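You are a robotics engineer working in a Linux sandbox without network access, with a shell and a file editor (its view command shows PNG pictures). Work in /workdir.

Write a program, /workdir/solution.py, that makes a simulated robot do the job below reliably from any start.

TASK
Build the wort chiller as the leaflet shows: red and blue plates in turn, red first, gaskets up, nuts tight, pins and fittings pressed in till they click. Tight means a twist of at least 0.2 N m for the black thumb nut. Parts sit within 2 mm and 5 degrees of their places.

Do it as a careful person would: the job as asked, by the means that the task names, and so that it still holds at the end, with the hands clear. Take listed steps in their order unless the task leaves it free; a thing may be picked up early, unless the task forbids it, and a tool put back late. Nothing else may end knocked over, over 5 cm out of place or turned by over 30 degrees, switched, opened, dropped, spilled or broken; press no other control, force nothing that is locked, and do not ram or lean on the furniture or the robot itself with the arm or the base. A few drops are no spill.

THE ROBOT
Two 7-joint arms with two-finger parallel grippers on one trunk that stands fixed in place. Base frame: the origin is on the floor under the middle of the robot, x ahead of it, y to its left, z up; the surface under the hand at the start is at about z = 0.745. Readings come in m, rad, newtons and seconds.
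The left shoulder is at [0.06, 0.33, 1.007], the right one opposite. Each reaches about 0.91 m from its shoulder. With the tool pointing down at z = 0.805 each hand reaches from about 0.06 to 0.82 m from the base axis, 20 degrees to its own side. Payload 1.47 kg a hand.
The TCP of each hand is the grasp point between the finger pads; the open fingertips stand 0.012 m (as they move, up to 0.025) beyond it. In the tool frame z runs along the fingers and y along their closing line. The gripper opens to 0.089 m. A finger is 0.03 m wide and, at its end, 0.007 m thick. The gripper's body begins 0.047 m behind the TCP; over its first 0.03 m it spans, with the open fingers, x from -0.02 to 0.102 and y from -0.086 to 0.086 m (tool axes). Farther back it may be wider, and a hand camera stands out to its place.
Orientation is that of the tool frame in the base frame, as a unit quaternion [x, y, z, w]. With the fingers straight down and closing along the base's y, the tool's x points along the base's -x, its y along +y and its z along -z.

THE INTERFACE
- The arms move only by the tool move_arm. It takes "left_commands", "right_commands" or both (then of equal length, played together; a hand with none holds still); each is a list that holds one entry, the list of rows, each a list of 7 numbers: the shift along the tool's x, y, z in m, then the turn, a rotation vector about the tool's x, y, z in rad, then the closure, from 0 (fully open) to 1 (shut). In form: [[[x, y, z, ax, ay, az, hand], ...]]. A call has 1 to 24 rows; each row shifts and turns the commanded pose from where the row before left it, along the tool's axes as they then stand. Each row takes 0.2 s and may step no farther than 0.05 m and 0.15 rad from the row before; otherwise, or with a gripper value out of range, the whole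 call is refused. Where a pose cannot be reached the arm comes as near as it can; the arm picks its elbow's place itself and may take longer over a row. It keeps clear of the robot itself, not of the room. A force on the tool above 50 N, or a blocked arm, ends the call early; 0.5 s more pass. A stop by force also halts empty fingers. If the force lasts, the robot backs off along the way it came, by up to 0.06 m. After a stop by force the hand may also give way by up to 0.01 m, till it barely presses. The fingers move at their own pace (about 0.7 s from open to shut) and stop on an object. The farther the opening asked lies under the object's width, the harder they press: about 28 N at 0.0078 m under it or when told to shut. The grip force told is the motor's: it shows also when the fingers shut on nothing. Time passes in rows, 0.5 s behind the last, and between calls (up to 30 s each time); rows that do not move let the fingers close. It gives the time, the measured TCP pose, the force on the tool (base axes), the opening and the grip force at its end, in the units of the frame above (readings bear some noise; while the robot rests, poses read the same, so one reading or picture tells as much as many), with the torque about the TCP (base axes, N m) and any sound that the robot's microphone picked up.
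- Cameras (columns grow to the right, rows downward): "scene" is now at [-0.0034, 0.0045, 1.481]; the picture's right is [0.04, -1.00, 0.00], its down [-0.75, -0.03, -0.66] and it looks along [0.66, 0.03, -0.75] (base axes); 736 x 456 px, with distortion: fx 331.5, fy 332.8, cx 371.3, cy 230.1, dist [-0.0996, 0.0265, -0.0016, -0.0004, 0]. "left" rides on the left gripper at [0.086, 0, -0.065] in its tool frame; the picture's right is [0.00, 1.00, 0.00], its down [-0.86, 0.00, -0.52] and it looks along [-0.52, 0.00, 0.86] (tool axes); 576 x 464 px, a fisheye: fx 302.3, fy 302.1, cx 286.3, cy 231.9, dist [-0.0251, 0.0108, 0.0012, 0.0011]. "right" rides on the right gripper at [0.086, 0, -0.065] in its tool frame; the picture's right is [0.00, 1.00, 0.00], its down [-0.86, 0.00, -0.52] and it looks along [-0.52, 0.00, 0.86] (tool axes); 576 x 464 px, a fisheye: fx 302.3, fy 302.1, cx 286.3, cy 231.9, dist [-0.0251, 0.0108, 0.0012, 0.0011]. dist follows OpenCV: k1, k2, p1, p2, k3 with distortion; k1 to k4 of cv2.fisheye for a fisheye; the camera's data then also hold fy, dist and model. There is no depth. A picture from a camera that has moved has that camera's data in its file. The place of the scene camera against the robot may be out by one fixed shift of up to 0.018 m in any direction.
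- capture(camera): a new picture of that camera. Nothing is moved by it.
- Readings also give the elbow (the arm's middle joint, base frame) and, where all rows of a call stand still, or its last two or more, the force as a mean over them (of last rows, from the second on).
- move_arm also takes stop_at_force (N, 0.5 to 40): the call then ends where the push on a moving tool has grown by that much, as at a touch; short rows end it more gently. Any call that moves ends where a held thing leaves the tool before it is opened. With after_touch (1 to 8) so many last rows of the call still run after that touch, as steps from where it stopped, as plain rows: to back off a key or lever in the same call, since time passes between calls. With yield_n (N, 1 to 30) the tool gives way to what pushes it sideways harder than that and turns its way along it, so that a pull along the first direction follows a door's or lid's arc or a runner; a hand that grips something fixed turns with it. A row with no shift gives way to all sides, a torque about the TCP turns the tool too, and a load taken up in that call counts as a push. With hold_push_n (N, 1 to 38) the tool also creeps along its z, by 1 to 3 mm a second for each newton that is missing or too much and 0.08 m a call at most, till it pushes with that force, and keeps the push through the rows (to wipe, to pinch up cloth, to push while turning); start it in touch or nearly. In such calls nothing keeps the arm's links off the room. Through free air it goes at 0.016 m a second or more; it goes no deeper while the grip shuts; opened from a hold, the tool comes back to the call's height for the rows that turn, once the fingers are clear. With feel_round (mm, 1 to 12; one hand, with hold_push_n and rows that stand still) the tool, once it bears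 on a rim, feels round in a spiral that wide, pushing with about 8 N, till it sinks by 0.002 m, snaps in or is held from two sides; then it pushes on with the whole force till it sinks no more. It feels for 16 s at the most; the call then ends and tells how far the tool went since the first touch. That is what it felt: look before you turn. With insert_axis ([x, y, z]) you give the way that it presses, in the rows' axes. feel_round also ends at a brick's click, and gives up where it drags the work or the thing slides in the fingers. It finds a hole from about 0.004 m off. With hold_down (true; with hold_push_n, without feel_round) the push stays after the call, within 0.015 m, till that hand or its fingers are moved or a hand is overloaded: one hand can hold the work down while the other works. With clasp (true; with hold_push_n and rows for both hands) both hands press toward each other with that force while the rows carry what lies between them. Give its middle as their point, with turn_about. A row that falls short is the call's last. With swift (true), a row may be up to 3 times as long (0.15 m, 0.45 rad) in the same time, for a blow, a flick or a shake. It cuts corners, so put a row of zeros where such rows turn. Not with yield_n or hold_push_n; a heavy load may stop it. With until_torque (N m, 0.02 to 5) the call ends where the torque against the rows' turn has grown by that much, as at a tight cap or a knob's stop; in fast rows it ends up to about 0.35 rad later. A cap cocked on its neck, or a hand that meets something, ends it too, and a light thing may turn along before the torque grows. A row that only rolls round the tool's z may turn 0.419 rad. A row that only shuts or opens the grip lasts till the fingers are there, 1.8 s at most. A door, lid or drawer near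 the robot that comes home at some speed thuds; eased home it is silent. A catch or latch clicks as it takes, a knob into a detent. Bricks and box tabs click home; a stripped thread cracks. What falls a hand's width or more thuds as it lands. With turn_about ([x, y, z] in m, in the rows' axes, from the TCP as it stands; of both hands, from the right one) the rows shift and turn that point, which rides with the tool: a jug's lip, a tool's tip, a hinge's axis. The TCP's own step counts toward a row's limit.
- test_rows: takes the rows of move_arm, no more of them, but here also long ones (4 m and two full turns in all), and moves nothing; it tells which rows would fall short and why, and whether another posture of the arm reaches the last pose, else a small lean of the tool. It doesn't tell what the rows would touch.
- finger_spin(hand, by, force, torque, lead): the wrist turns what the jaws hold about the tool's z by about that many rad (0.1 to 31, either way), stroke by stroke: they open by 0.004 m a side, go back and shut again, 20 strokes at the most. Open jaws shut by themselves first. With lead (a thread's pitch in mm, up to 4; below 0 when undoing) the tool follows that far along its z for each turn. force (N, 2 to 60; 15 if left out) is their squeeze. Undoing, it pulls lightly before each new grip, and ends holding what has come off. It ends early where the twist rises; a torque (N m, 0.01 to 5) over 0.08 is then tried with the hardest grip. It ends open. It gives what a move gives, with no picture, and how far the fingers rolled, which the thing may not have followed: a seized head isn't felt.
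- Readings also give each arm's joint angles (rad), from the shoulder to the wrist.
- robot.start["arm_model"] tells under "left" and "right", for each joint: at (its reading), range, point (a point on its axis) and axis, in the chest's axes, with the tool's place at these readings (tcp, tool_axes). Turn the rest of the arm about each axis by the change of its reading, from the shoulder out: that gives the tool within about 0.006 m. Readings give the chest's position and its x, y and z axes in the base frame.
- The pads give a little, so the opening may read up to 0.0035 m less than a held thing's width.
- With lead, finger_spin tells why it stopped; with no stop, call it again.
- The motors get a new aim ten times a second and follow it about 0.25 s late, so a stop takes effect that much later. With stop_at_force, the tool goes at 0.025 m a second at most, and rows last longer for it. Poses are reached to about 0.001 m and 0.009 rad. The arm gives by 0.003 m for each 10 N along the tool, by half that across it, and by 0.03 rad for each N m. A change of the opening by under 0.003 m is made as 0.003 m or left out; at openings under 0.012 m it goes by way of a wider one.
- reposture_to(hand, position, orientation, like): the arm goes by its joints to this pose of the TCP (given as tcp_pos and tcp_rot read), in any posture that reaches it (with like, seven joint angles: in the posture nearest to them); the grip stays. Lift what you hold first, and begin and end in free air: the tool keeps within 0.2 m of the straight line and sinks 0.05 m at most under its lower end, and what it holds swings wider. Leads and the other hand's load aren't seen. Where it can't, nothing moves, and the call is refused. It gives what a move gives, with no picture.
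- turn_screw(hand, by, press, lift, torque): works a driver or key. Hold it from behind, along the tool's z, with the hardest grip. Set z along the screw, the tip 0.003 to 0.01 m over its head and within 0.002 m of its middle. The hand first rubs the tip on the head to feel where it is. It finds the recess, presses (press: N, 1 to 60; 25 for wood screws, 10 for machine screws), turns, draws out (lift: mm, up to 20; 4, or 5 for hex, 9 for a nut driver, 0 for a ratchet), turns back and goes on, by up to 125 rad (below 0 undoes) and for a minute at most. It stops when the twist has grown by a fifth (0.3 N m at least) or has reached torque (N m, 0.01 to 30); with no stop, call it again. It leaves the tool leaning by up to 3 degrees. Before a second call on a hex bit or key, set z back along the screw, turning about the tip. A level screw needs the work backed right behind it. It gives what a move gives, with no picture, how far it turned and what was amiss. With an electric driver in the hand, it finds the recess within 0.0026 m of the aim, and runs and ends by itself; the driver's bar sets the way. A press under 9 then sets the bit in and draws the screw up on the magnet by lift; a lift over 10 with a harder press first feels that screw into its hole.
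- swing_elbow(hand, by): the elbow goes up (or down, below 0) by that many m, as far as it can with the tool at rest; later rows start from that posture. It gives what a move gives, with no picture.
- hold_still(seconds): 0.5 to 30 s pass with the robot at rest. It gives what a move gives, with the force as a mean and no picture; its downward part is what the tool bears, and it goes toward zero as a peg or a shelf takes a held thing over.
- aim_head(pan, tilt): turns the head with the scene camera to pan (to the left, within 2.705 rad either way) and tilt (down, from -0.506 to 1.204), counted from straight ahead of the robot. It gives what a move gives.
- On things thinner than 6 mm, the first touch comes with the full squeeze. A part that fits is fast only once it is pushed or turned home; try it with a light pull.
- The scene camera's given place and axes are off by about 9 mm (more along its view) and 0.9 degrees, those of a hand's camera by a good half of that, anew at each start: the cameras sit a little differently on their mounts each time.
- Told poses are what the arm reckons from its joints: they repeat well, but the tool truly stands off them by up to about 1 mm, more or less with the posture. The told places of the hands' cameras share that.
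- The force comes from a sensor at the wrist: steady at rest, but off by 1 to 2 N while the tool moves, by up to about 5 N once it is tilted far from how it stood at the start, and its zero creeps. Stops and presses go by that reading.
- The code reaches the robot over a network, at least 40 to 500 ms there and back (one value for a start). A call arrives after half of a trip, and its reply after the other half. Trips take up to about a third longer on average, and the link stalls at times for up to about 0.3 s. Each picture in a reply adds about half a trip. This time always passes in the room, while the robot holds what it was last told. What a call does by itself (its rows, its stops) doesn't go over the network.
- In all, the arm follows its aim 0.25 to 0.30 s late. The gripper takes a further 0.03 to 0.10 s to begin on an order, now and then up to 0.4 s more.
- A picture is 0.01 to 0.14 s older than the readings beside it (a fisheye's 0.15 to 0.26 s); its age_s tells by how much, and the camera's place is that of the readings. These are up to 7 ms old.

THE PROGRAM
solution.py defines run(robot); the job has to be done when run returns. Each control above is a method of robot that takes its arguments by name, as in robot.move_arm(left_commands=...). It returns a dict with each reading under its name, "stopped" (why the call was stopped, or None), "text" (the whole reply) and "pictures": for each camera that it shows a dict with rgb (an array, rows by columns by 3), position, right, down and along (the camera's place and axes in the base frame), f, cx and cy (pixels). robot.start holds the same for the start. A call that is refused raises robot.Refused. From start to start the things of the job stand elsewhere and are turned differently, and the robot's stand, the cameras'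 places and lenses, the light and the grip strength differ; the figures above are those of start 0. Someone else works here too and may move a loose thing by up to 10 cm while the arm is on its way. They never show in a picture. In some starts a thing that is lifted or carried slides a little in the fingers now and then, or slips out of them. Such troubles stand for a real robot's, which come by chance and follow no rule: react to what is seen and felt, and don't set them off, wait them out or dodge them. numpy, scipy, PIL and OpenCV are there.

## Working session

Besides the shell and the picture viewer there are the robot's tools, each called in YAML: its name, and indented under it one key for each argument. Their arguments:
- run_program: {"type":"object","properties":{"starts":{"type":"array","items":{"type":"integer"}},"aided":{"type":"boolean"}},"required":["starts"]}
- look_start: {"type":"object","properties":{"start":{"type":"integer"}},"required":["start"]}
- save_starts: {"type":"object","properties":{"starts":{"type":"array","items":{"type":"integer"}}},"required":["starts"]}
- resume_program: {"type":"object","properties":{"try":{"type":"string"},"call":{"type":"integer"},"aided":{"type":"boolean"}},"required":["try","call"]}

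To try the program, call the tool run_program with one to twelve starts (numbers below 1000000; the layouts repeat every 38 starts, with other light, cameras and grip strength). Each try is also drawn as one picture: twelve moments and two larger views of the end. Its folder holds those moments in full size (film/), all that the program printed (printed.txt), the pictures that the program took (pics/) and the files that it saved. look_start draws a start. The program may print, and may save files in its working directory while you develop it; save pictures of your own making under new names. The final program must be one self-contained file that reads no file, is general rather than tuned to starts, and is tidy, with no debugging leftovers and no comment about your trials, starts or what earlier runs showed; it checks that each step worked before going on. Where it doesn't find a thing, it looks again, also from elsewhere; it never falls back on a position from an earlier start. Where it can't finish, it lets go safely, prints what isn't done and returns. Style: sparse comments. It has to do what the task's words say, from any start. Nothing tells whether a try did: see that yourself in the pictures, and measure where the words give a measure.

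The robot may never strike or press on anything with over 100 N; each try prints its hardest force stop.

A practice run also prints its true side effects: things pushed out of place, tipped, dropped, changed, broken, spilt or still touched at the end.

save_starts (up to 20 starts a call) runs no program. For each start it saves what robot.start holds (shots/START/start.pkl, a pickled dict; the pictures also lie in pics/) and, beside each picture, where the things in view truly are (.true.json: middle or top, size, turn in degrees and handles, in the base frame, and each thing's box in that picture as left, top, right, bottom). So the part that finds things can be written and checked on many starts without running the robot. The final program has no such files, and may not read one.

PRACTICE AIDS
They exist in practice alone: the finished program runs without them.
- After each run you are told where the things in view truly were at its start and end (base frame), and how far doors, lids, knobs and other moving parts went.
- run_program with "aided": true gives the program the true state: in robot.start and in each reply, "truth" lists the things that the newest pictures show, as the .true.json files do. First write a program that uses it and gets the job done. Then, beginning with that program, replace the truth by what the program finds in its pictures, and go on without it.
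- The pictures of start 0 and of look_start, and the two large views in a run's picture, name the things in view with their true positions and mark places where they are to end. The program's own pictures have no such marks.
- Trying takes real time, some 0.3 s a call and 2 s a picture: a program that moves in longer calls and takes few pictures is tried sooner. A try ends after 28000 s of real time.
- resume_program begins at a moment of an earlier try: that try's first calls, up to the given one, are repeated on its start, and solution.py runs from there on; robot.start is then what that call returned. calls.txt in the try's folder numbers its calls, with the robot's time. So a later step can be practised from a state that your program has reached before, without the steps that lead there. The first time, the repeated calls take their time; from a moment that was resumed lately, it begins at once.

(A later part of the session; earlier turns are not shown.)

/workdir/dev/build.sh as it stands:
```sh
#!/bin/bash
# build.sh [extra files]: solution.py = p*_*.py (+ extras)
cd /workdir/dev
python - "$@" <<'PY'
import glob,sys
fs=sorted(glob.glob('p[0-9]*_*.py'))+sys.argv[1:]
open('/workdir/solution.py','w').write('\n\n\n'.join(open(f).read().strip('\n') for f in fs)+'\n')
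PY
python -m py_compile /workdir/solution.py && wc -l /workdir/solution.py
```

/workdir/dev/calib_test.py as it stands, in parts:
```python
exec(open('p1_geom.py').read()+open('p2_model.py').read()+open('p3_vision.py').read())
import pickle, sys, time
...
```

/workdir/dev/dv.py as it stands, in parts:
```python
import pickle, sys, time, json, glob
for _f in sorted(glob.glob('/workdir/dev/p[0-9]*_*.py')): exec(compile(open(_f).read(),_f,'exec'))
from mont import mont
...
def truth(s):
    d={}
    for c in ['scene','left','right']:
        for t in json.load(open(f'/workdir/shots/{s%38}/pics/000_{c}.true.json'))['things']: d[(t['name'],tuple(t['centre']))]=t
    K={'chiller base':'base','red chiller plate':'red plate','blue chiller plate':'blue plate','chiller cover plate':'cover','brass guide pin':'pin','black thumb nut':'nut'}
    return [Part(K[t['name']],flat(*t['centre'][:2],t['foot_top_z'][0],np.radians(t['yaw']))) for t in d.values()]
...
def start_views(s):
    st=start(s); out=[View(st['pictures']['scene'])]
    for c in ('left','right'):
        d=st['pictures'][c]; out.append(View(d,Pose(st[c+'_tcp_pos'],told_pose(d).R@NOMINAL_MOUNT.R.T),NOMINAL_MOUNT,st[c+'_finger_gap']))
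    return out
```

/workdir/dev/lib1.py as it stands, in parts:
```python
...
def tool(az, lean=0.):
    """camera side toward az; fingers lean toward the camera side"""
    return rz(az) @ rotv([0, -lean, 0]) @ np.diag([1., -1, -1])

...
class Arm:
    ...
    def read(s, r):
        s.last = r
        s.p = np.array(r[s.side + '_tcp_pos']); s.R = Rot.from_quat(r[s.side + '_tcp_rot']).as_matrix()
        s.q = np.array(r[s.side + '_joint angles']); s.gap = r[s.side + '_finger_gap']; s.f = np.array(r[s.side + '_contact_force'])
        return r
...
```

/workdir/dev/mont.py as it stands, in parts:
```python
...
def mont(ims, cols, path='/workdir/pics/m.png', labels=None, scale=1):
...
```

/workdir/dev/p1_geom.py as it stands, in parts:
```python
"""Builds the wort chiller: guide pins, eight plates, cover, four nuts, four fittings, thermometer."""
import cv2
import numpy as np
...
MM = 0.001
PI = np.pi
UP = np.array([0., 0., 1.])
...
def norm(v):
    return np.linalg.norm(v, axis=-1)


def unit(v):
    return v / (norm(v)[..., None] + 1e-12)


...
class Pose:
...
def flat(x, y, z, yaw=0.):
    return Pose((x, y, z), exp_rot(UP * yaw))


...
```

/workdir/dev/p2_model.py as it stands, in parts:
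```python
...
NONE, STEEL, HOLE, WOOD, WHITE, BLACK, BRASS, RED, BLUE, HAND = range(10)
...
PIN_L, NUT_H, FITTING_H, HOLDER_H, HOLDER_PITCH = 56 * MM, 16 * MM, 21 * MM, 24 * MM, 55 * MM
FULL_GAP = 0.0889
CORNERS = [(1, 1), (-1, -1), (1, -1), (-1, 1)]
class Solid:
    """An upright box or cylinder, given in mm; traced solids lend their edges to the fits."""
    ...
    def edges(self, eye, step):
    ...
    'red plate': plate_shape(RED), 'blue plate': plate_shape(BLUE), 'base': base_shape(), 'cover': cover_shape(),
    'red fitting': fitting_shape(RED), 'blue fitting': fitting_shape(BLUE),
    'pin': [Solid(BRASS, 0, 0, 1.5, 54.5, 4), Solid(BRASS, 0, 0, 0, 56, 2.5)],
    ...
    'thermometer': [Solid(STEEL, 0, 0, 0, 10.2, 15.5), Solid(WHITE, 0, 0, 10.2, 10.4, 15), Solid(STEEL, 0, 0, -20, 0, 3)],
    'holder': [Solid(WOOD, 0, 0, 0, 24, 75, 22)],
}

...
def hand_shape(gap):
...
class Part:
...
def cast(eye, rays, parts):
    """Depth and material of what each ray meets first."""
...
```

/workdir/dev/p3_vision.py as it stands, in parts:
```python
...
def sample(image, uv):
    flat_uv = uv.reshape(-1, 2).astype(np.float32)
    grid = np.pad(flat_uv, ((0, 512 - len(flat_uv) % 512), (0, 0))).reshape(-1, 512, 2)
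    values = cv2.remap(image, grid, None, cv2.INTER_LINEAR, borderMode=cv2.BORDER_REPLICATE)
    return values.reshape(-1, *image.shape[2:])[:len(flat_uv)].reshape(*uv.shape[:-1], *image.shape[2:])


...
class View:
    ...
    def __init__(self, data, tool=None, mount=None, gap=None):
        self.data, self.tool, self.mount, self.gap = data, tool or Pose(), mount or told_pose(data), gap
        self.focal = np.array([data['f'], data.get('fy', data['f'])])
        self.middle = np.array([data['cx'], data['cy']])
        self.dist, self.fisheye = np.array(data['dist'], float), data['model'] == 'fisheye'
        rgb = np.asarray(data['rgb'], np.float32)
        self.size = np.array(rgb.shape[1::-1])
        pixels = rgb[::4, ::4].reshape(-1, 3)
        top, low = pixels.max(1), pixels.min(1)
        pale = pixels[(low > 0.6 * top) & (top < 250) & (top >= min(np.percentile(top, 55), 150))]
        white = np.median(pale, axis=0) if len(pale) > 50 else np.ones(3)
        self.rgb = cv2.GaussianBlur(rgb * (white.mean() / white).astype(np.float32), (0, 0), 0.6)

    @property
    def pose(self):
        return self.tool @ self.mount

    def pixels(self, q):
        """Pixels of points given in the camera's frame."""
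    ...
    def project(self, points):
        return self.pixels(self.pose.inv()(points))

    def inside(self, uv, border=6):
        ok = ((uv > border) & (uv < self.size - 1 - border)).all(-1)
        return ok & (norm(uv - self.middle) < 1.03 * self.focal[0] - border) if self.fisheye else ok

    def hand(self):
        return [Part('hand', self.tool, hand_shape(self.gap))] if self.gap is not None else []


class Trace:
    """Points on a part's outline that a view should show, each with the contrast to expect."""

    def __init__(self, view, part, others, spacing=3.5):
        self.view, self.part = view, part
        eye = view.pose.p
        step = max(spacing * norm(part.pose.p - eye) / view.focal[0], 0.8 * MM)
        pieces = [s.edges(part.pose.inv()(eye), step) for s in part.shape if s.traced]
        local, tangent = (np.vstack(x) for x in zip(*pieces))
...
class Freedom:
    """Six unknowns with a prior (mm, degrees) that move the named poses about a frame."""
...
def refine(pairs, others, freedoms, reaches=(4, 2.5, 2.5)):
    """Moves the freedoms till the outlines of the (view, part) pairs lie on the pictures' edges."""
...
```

View /workdir/pics/m.png

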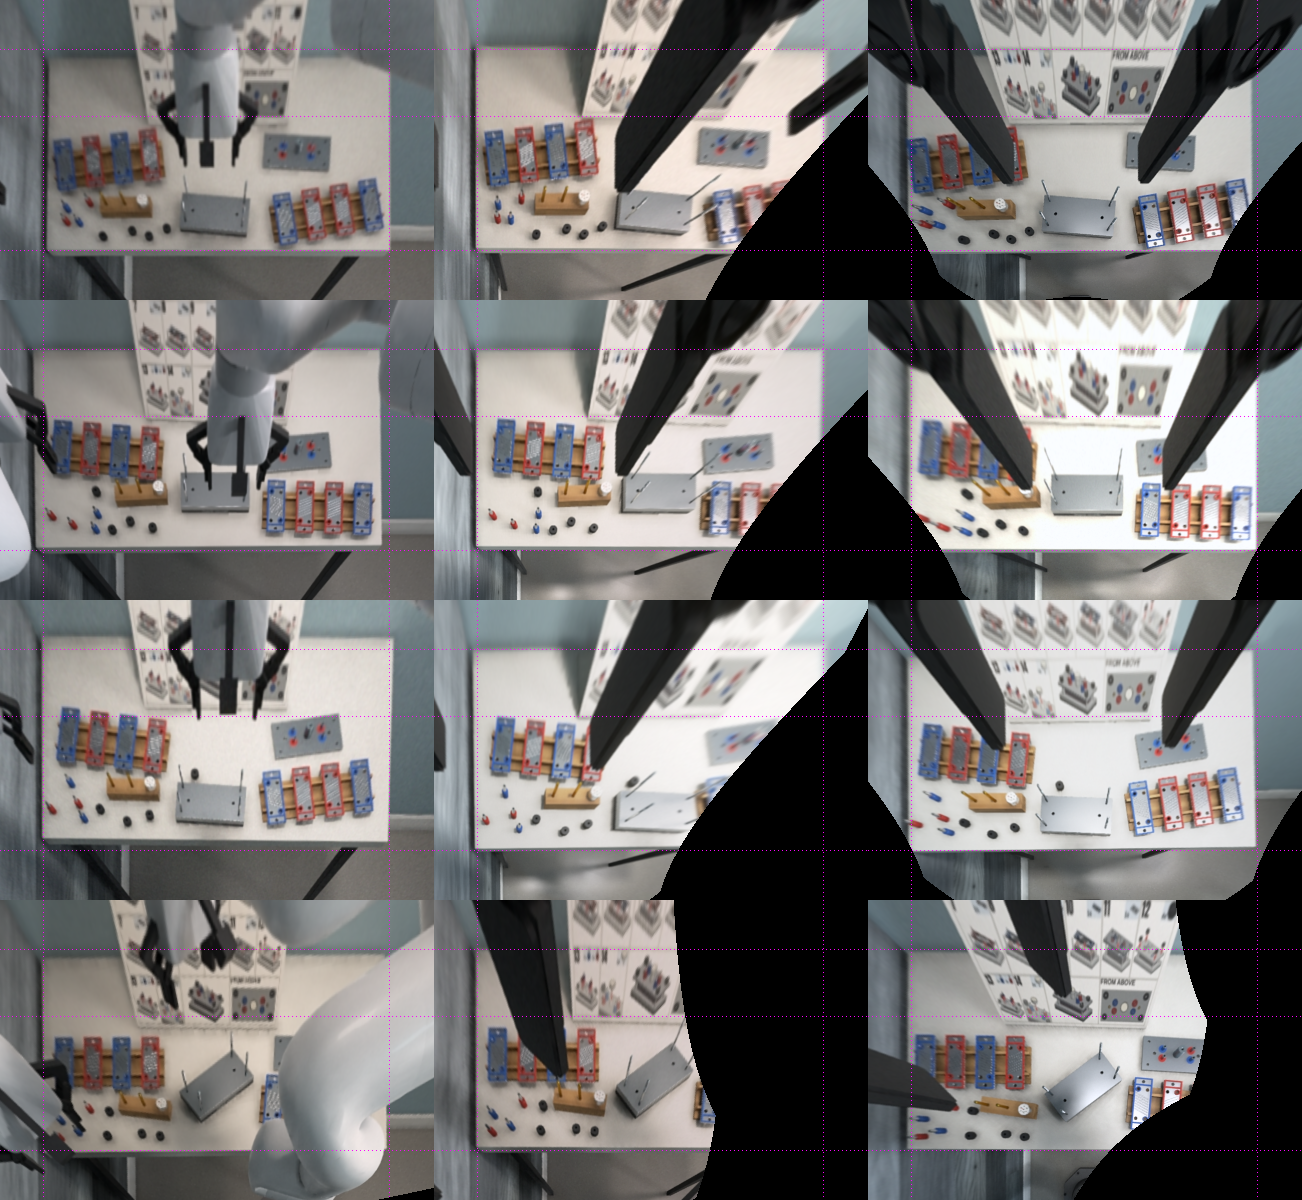

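```bash
cd /workdir/dev; python - <<'E'
import re
s=open('p2_model.py').read()
s=s.replace("""    'holder': [Solid(WOOD, 0, 0, 0, 24, 75, 22)],
""","""    'holder': [Solid(WOOD, 0, 0, 0, 24, 75, 22)], 'table': [Solid(WHITE, 0, 0, -25, 0, 300, 520)],
""")
s=s.replace("FULL_GAP = 0.0889","FULL_GAP, TABLE_Z = 0.0889, 0.745")
open('p2_model.py','w').write(s)
s=open('p3_vision.py').read()
s=s.replace("""        self.rgb = cv2.GaussianBlur(rgb * (white.mean() / white).astype(np.float32), (0, 0), 0.6)
""","""        self.rgb = cv2.GaussianBlur(rgb * (white.mean() / white).astype(np.float32), (0, 0), 0.6)
        self.bright = np.percentile(pixels.mean(1), 85)
""")
s=s.replace("""    def hand(self):
        return [Part('hand', self.tool, hand_shape(self.gap))] if self.gap is not None else []
""","""    def hand(self):
        return [Part('hand', self.tool, hand_shape(self.gap))] if self.gap is not None else []

    def overhead(self, points):
        \"\"\"Colours at a grid of points, and which of them the picture shows past the hand.\"\"\"
        free = np.ones(self.rgb.shape[:2], np.float32)
        for solid in hand_shape(self.gap) if self.gap is not None else ():
            outline = self.project(self.tool(solid.edges(self.mount.p, 8 * MM)[0]))
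            cv2.fillConvexPoly(free, cv2.convexHull(outline.astype(np.int32)), 0)
        uv = self.project(points)
        return sample(self.rgb, uv), cv2.erode(self.inside(uv) * sample(free, uv), np.ones((3, 3)))
""")
open('p3_vision.py','w').write(s)
E
cat > p3b_search.py <<'E'
# ---------------------------------------------------------------- searching for things

OUTLINE = -1
# kind: height of its foot over the table, height of the face looked at (mm), steps of a half turn, cues
LOOKS = {
    'table': (0, 0, 72, [OUTLINE]), 'base': (0, 24, 36, [OUTLINE, HOLE]), 'cover': (0, 8, 36, [OUTLINE, RED, BLUE]),
    'red plate': (15, 4, 48, [RED]), 'blue plate': (15, 4, 48, [BLUE]), 'holder': (0, 24, 24, [WOOD]),
    'nut': (0, 12, 1, [BLACK]), 'red fitting': (0, 13, 1, [RED]), 'blue fitting': (0, 13, 1, [BLUE]),
}


def edge_field(image, scale):
    """Edge strength along the doubled angle of the gradient, so that light and dark sides count alike."""
    gx, gy = (cv2.Sobel(image, cv2.CV_32F, *d) / scale for d in ((1, 0), (0, 1)))
    size = np.hypot(gx, gy) + 1e-6
    return np.dstack([gx * gx - gy * gy, 2 * gx * gy]) * (np.minimum(size, 1) / size ** 2)[..., None]


def cue_map(colours, cue, bright):
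    r, g, b = np.moveaxis(colours / (colours.mean(-1, keepdims=True) + 25), -1, 0)
    grey = colours.mean(-1)
    if cue == OUTLINE:
        return edge_field(grey, 0.8 * (cv2.blur(grey, (3, 3)) + 20))
    if cue == HOLE:
        value = (1 - grey / (cv2.blur(grey, (11, 11)) + 5) - 0.1) / 0.3
    elif cue == BLACK:
        value = (0.45 - colours.max(-1) / bright) / 0.15
    else:
        value = {RED: r - g - 1.3 * np.maximum(g - b, 0) - 0.06, BLUE: np.minimum(b - g, 0.6 * (b - r)) - 0.14,
                 WOOD: np.minimum(g - b, 2 * (g - b) - 0.7 * (r - g)) - 0.1}[cue] / 0.15
    return np.clip(value, 0, 1)[..., None]


def grid(half, cell):
    x, y = np.meshgrid(*(np.arange(-int(h / cell), int(h / cell) + 1) * cell for h in half))
    return np.stack([x, y, 0 * x], -1)


@cache
def templates(kind, cell):
    """What the cues of a thing look like from above, at each of its turns."""
    _, _, turns, cues = LOOKS[kind]
    part = Part(kind, Pose())
    points = grid([part.radius * (turns > 1) + 0.008 + 0.012 * (turns == 1)] * 2, cell / 2)
    eye = UP * 100
    top = cast(eye, unit(points.reshape(-1, 3) - eye), [part])[1].reshape(points.shape[:2])
    middle, size = len(top) // 2, len(top) // 4
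    result = []
    for yaw in np.arange(turns) * PI / turns:
        c, s = 2 * np.cos(yaw), 2 * np.sin(yaw)
        turn = np.array([[c, s, middle - size * (c + s)], [-s, c, middle - size * (c - s)]])
        draw = lambda mask: cv2.warpAffine(cv2.GaussianBlur(mask.astype(np.float32), (0, 0), 1), turn,
                                           (2 * size + 1,) * 2, flags=cv2.WARP_INVERSE_MAP | cv2.INTER_LINEAR)
        layers = []
        for cue in cues:
            if cue == OUTLINE:
                layer = edge_field(draw(top != NONE), 4)
                layers.append(layer / norm(layer).sum())
            else:
                own, near = draw(top == cue), draw(cv2.dilate(np.uint8(top == cue), np.ones((13, 13))))
                layers.append((own / own.sum() - (near - own) / (near - own).sum())[..., None])
        result.append((yaw, np.dstack(layers) / len(cues)))
    return result


def candidates(views, kind, region, half, count, cell=2 * MM):
    """The best matches of a thing in a region of the table, each as (score, part)."""
    foot, face, _, cues = LOOKS[kind]
    points = Pose((*region.p[:2], TABLE_Z + (foot + face) * MM), region.R)(grid(half, cell))
    total, weight = 0, 1e-3
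    for view in views:
        colours, shown = view.overhead(points)
        total = total + np.dstack([cue_map(colours, cue, view.bright) for cue in cues]) * shown[..., None]
        weight = weight + shown[..., None]
    layers = np.float32(total / weight)
    options = templates(kind, cell)
    scores = np.array([sum(cv2.filter2D(layers[..., k], -1, t[..., k], borderType=cv2.BORDER_CONSTANT)
                           for k in range(t.shape[2])) for _, t in options])
    best, found = scores.max(0), []
    for _ in range(count):
        i = np.unravel_index(best.argmax(), best.shape)
        yaw = region.yaw + options[scores[:, i[0], i[1]].argmax()][0]
        found.append((best[i], Part(kind, flat(*points[i][:2], TABLE_Z + foot * MM, yaw))))
        best[norm(points - points[i]) < min(0.05, 1.2 * found[-1][1].radius)] = -1
    return found
E
sed -i 's/^import cv2$/from functools import cache\n\nimport cv2/' p1_geom.py
sed -i "s#p\[0-9\]\*_\*.py#p[0-9]*.py#" dv.py build.sh
ls p[0-9]*.py
cat > t5.py <<'E'
from dv import *
import time
for s in range(38):
    V=start_views(s); t0=time.time()
    c=candidates(V,'table',flat(0.5,0,0),(0.9,1.2),2,cell=8*MM)
    print(s,[(round(float(a),3),p.pose.p[:2].round(3),round(np.degrees(p.pose.yaw),1)) for a,p in c],round(time.time()-t0,2))
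E
python t5.py
```

```text
p1_geom.py
p2_model.py
p3_vision.py
p3b_search.py
p4_motion.py
0 [(0.502, array([0.804, 0.024]), np.float64(0.0)), (0.34, array([1.012, 0.272]), np.float64(92.5))] 0.8
1 [(0.634, array([0.804, 0.024]), np.float64(0.0)), (0.378, array([0.804, 0.088]), np.float64(0.0))] 0.69
2 [(0.526, array([0.804, 0.024]), np.float64(0.0)), (0.37, array([0.452, 0.024]), np.float64(0.0))] 0.63
3 [(0.523, array([0.796, 0.016]), np.float64(0.0)), (0.361, array([1.02 , 0.232]), np.float64(90.0))] 0.69
4 [(0.521, array([0.788, 0.04 ]), np.float64(0.0)), (0.329, array([0.788, 0.12 ]), np.float64(0.0))] 0.68
5 [(0.525, array([0.788, 0.008]), np.float64(0.0)), (0.351, array([1.012, 0.232]), np.float64(90.0))] 0.68
6 [(0.587, array([0.804, 0.016]), np.float64(0.0)), (0.353, array([1.02 , 0.224]), np.float64(90.0))] 0.67
7 [(0.35, array([1.012, 0.232]), np.float64(90.0)), (0.339, array([0.796, 0.008]), np.float64(0.0))] 0.66
8 [(0.53, array([0.804, 0.016]), np.float64(0.0)), (0.389, array([1.02 , 0.232]), np.float64(90.0))] 0.68
9 [(0.535, array([0.804, 0.016]), np.float64(0.0)), (0.338, array([0.804, 0.072]), np.float64(0.0))] 0.67
10 [(0.429, array([0.764, 0.024]), np.float64(0.0)), (0.305, array([0.82 , 0.024]), np.float64(2.5))] 0.66
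11 [(0.307, array([ 0.572, -0.552]), np.float64(135.0)), (0.288, array([ 0.9  , -0.544]), np.float64(45.0))] 0.63
12 [(0.535, array([0.796, 0.016]), np.float64(0.0)), (0.356, array([1.02 , 0.232]), np.float64(90.0))] 0.68
13 [(0.343, array([0.796, 0.024]), np.float64(0.0)), (0.273, array([0.748, 0.008]), np.float64(0.0))] 0.68
14 [(0.642, array([0.796, 0.024]), np.float64(0.0)), (0.407, array([0.452, 0.024]), np.float64(0.0))] 0.66
15 [(0.461, array([0.804, 0.008]), np.float64(0.0)), (0.313, array([1.02 , 0.248]), np.float64(92.5))] 0.66
16 [(0.362, array([0.804, 0.024]), np.float64(0.0)), (0.307, array([0.444, 0.024]), np.float64(0.0))] 0.65
17 [(0.446, array([0.836, 0.008]), np.float64(0.0)), (0.351, array([1.028, 0.24 ]), np.float64(90.0))] 0.7
18 [(0.569, array([0.796, 0.016]), np.float64(0.0)), (0.363, array([0.796, 0.112]), np.float64(0.0))] 0.69
19 [(0.6, array([0.796, 0.024]), np.float64(0.0)), (0.356, array([1.02, 0.24]), np.float64(90.0))] 0.69
20 [(0.621, array([0.804, 0.024]), np.float64(0.0)), (0.406, array([0.804, 0.096]), np.float64(0.0))] 0.69
21 [(0.447, array([0.78 , 0.024]), np.float64(0.0)), (0.342, array([0.444, 0.032]), np.float64(0.0))] 0.68
22 [(0.516, array([ 0.796, -0.008]), np.float64(0.0)), (0.316, array([0.796, 0.048]), np.float64(0.0))] 0.64
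23 [(0.389, array([0.788, 0.008]), np.float64(0.0)), (0.335, array([ 1.012, -0.216]), np.float64(87.5))] 0.68
24 [(0.578, array([0.796, 0.   ]), np.float64(0.0)), (0.35, array([1.012, 0.224]), np.float64(90.0))] 0.68
25 [(0.534, array([0.796, 0.008]), np.float64(0.0)), (0.321, array([1.02 , 0.232]), np.float64(90.0))] 0.68
26 [(0.514, array([0.78, 0.  ]), np.float64(0.0)), (0.33, array([1.012, 0.248]), np.float64(92.5))] 0.69
27 [(0.723, array([0.796, 0.024]), np.float64(0.0)), (0.464, array([0.796, 0.096]), np.float64(0.0))] 0.67
28 [(0.512, array([0.796, 0.   ]), np.float64(0.0)), (0.35, array([0.796, 0.08 ]), np.float64(0.0))] 0.69
29 [(0.528, array([0.796, 0.016]), np.float64(0.0)), (0.302, array([1.02 , 0.232]), np.float64(90.0))] 0.7
30 [(0.623, array([0.796, 0.024]), np.float64(0.0)), (0.378, array([0.796, 0.096]), np.float64(0.0))] 0.68
31 [(0.55, array([0.796, 0.   ]), np.float64(0.0)), (0.375, array([0.796, 0.056]), np.float64(0.0))] 0.67
32 [(0.443, array([0.788, 0.024]), np.float64(0.0)), (0.332, array([0.444, 0.024]), np.float64(0.0))] 0.62
33 [(0.559, array([0.788, 0.008]), np.float64(0.0)), (0.319, array([1.012, 0.224]), np.float64(90.0))] 0.64
34 [(0.484, array([0.788, 0.008]), np.float64(0.0)), (0.295, array([0.74 , 0.024]), np.float64(177.5))] 0.69
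35 [(0.484, array([0.796, 0.032]), np.float64(0.0)), (0.372, array([0.452, 0.032]), np.float64(0.0))] 0.7
36 [(0.512, array([0.788, 0.008]), np.float64(0.0)), (0.357, array([ 1.012, -0.216]), np.float64(90.0))] 0.65
37 [(0.571, array([0.788, 0.008]), np.float64(0.0)), (0.319, array([1.004, 0.248]), np.float64(92.5))] 0.73
```

```bash
cd /workdir/dev; python - <<'E'
s=open('p3b_search.py').read()
s=s.replace("'table': (0, 0, 72, [OUTLINE])","'table': (0, 0, 72, [OUTLINE, WHITE])")
s=s.replace("""    elif cue == BLACK:""","""    elif cue == WHITE:
        value = (colours.max(-1) / bright - 0.55) / 0.3
    elif cue == BLACK:""")
open('p3b_search.py','w').write(s)
E
cat > t5.py <<'E'
from dv import *
import time
for s in range(38):
    V=start_views(s); t0=time.time()
    c=candidates(V[1:],'table',flat(0.5,0,0),(0.9,1.2),2,cell=10*MM)
    t=c[0][1]; 
    tr=refine([(v,t) for v in V[1:]],[],[Freedom(t.pose,(20,20,.1,.01,.01,3),[(t,'pose')])],(12,8,5))
    print(s,' | '.join('%.2f %.3f %.3f %.1f'%(a,*p.pose.p[:2],np.degrees(p.pose.yaw)) for a,p in c),round(time.time()-t0,2))
E
python t5.py
```

```text
0 0.50 0.792 0.025 0.1 | 0.38 0.740 0.020 0.0 0.89
1 0.49 0.809 0.007 0.7 | 0.38 0.750 0.010 0.0 0.78
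2 0.50 0.812 0.013 1.1 | 0.37 0.750 0.010 175.0 0.72
3 0.48 0.810 0.017 1.0 | 0.36 0.750 0.010 0.0 0.77
4 0.38 0.801 0.009 0.5 | 0.35 0.790 -0.040 0.0 0.8
5 0.38 0.799 0.009 0.7 | 0.34 0.790 0.110 0.0 0.8
6 0.40 0.807 -0.001 0.1 | 0.33 0.700 0.010 177.5 0.76
7 0.49 0.810 0.010 0.0 | 0.39 0.730 0.010 0.0 0.77
8 0.43 0.811 0.014 0.3 | 0.34 0.800 0.110 0.0 0.76
9 0.49 0.813 0.010 0.0 | 0.38 0.750 0.020 5.0 0.74
10 0.46 0.811 0.005 0.2 | 0.37 0.800 0.120 0.0 0.73
11 0.32 0.573 -0.562 134.9 | 0.27 0.620 -0.510 135.0 0.77
12 0.48 0.805 0.009 0.4 | 0.39 0.800 0.100 0.0 0.76
13 0.51 0.809 0.005 0.7 | 0.38 0.720 0.010 0.0 0.77
14 0.50 0.809 0.011 0.7 | 0.38 0.750 0.010 0.0 0.78
15 0.48 0.809 0.005 0.1 | 0.36 0.800 0.050 0.0 0.78
16 0.49 0.810 0.014 0.5 | 0.38 0.750 0.010 175.0 0.77
17 0.58 0.810 0.012 0.7 | 0.39 0.800 0.140 0.0 0.76
18 0.45 0.811 0.008 0.2 | 0.35 0.800 0.120 0.0 0.76
19 0.46 0.807 0.004 0.5 | 0.35 0.750 0.010 0.0 0.75
20 0.43 0.807 0.009 0.3 | 0.35 0.800 0.100 0.0 0.71
21 0.44 0.802 0.013 0.5 | 0.33 0.700 0.010 0.0 0.74
22 0.43 0.802 0.004 0.0 | 0.32 0.720 0.010 0.0 0.78
23 0.53 0.805 0.003 -0.1 | 0.42 0.740 0.010 0.0 0.76
24 0.51 0.800 0.004 0.6 | 0.41 0.740 0.010 177.5 0.76
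25 0.40 0.808 -0.001 0.2 | 0.31 0.750 -0.010 175.0 0.73
26 0.44 0.806 0.006 0.1 | 0.36 0.790 0.100 0.0 0.73
27 0.51 0.804 0.024 0.5 | 0.39 0.790 0.100 0.0 0.69
28 0.49 0.802 0.008 -0.3 | 0.39 0.790 0.090 0.0 0.76
29 0.45 0.812 0.000 1.5 | 0.37 0.800 0.050 0.0 0.77
30 0.49 0.802 0.009 0.6 | 0.39 0.790 0.100 0.0 0.69
31 0.41 0.797 0.001 -0.5 | 0.31 0.790 0.120 0.0 0.73
32 0.46 0.801 0.010 0.7 | 0.35 0.790 0.110 0.0 0.73
33 0.46 0.798 0.002 -0.3 | 0.36 0.740 0.010 5.0 0.73
34 0.45 0.801 0.009 -0.0 | 0.36 0.740 0.010 0.0 0.74
35 0.54 0.805 0.013 0.5 | 0.37 0.800 0.120 0.0 0.72
36 0.48 0.806 0.010 0.0 | 0.36 0.740 0.010 2.5 0.74
37 0.47 0.798 0.011 0.1 | 0.34 0.720 0.010 0.0 0.73
```

```bash
cd /workdir/dev; cat > t6.py <<'E'
from dv import *
import time
res={}
for s in list(range(0,38,2))+[11]:
    V=start_views(s); T=truth(s)
    tab=flat(0.8,0.01,0) if s!=11 else flat(.573,-.562,0,-PI/4)
    reg=tab@flat(-0.1,0,0)
    for kind,n in (('red plate',4),('blue plate',4),('base',1),('cover',1),('nut',4)):
        for vi,v in enumerate(V):
            t0=time.time(); c=candidates([v],kind,reg,(0.22,0.54),n+1)
            for a,p in c:
                d=min([norm((p.pose.p-t.pose.p)[:2]) for t in T if t.kind==kind]+[1])
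                res.setdefault((kind,vi),[]).append((a,d,s,time.time()-t0))
for k,r in res.items():
    r=np.array(r); good=r[r[:,1]<0.035]; bad=r[r[:,1]>=0.035]
    print(k,'true n',len(good),np.percentile(good[:,0],[0,10,50,90]) if len(good) else '','err',np.percentile(good[:,1],[50,95]) if len(good) else '','false',np.sort(bad[:,0])[-3:],'t %.2f'%r[:,3].mean())
E
python t6.py
```

```text
('red plate', 0) true n 77 [0.141 0.214 0.263 0.343] err [0.018 0.032] false [0.242 0.272 0.284] t 0.31
('red plate', 1) true n 50 [0.121 0.165 0.32  0.407] err [0.01  0.033] false [0.194 0.196 0.196] t 0.32
('red plate', 2) true n 71 [0.153 0.211 0.338 0.494] err [0.007 0.02 ] false [0.196 0.208 0.218] t 0.32
('blue plate', 0) true n 72 [0.085 0.147 0.243 0.364] err [0.018 0.029] false [0.161 0.199 0.209] t 0.32
('blue plate', 1) true n 42 [0.137 0.26  0.417 0.507] err [0.007 0.015] false [0.238 0.239 0.248] t 0.32
('blue plate', 2) true n 64 [0.162 0.213 0.374 0.56 ] err [0.007 0.017] false [0.253 0.257 0.262] t 0.32
('base', 0) true n 18 [0.423 0.45  0.499 0.576] err [0.017 0.027] false [0.456 0.508 0.512] t 0.66
('base', 1) true n 12 [0.365 0.406 0.461 0.517] err [0.008 0.013] false [0.436 0.448 0.453] t 0.67
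('base', 2) true n 20 [0.436 0.489 0.563 0.674] err [0.005 0.01 ] false [0.45  0.458 0.48 ] t 0.67
('cover', 0) true n 16 [0.228 0.33  0.528 0.586] err [0.017 0.031] false [0.229 0.23  0.445] t 0.88
('cover', 1) true n 16 [0.194 0.23  0.286 0.375] err [0.013 0.027] false [0.227 0.245 0.248] t 0.88
('cover', 2) true n 18 [0.226 0.233 0.319 0.461] err [0.006 0.015] false [0.219 0.235 0.248] t 0.88
('nut', 0) true n 76 [0.537 0.676 0.733 0.758] err [0.018 0.031] false [0.622 0.628 0.664] t 0.04
('nut', 1) true n 40 [0.27  0.391 0.475 0.642] err [0.006 0.011] false [0.531 0.551 0.568] t 0.05
('nut', 2) true n 79 [0.535 0.648 0.705 0.76 ] err [0.006 0.012] false [0.589 0.589 0.616] t 0.05
```

```bash
cd /workdir/dev; cat > t7.py <<'E'
from dv import *
ims=[]
for s in (5,1,17,3,20,33):
  for vi in (1,2):
    v=start_views(s)[vi]; im=np.clip(v.rgb,0,255).astype(np.uint8); im=cv2.resize(im,None,fx=2,fy=2)
    for lean,col in ((0,(255,0,0)),(15,(0,255,0)),(30,(0,0,255))):
        for y in (0.22,-0.20):
            P=np.array([[0.885+t*np.sin(np.radians(lean)),y,0.745+t*np.cos(np.radians(lean))] for t in np.arange(0,0.31,0.02)])
            for u in v.project(P): cv2.circle(im,tuple((u*2).astype(int)),2,col,-1)
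    ims.append(im[520:,0:650] if vi==1 else im[520:,250:900])
mont(ims,3,scale=0.9)
E
python t7.py; python - <<'E'
import pickle
S=pickle.load(open('/workdir/dev/S4.pkl','rb')); print(type(S),len(S))
E
```

```text
<class 'list'> 51
```

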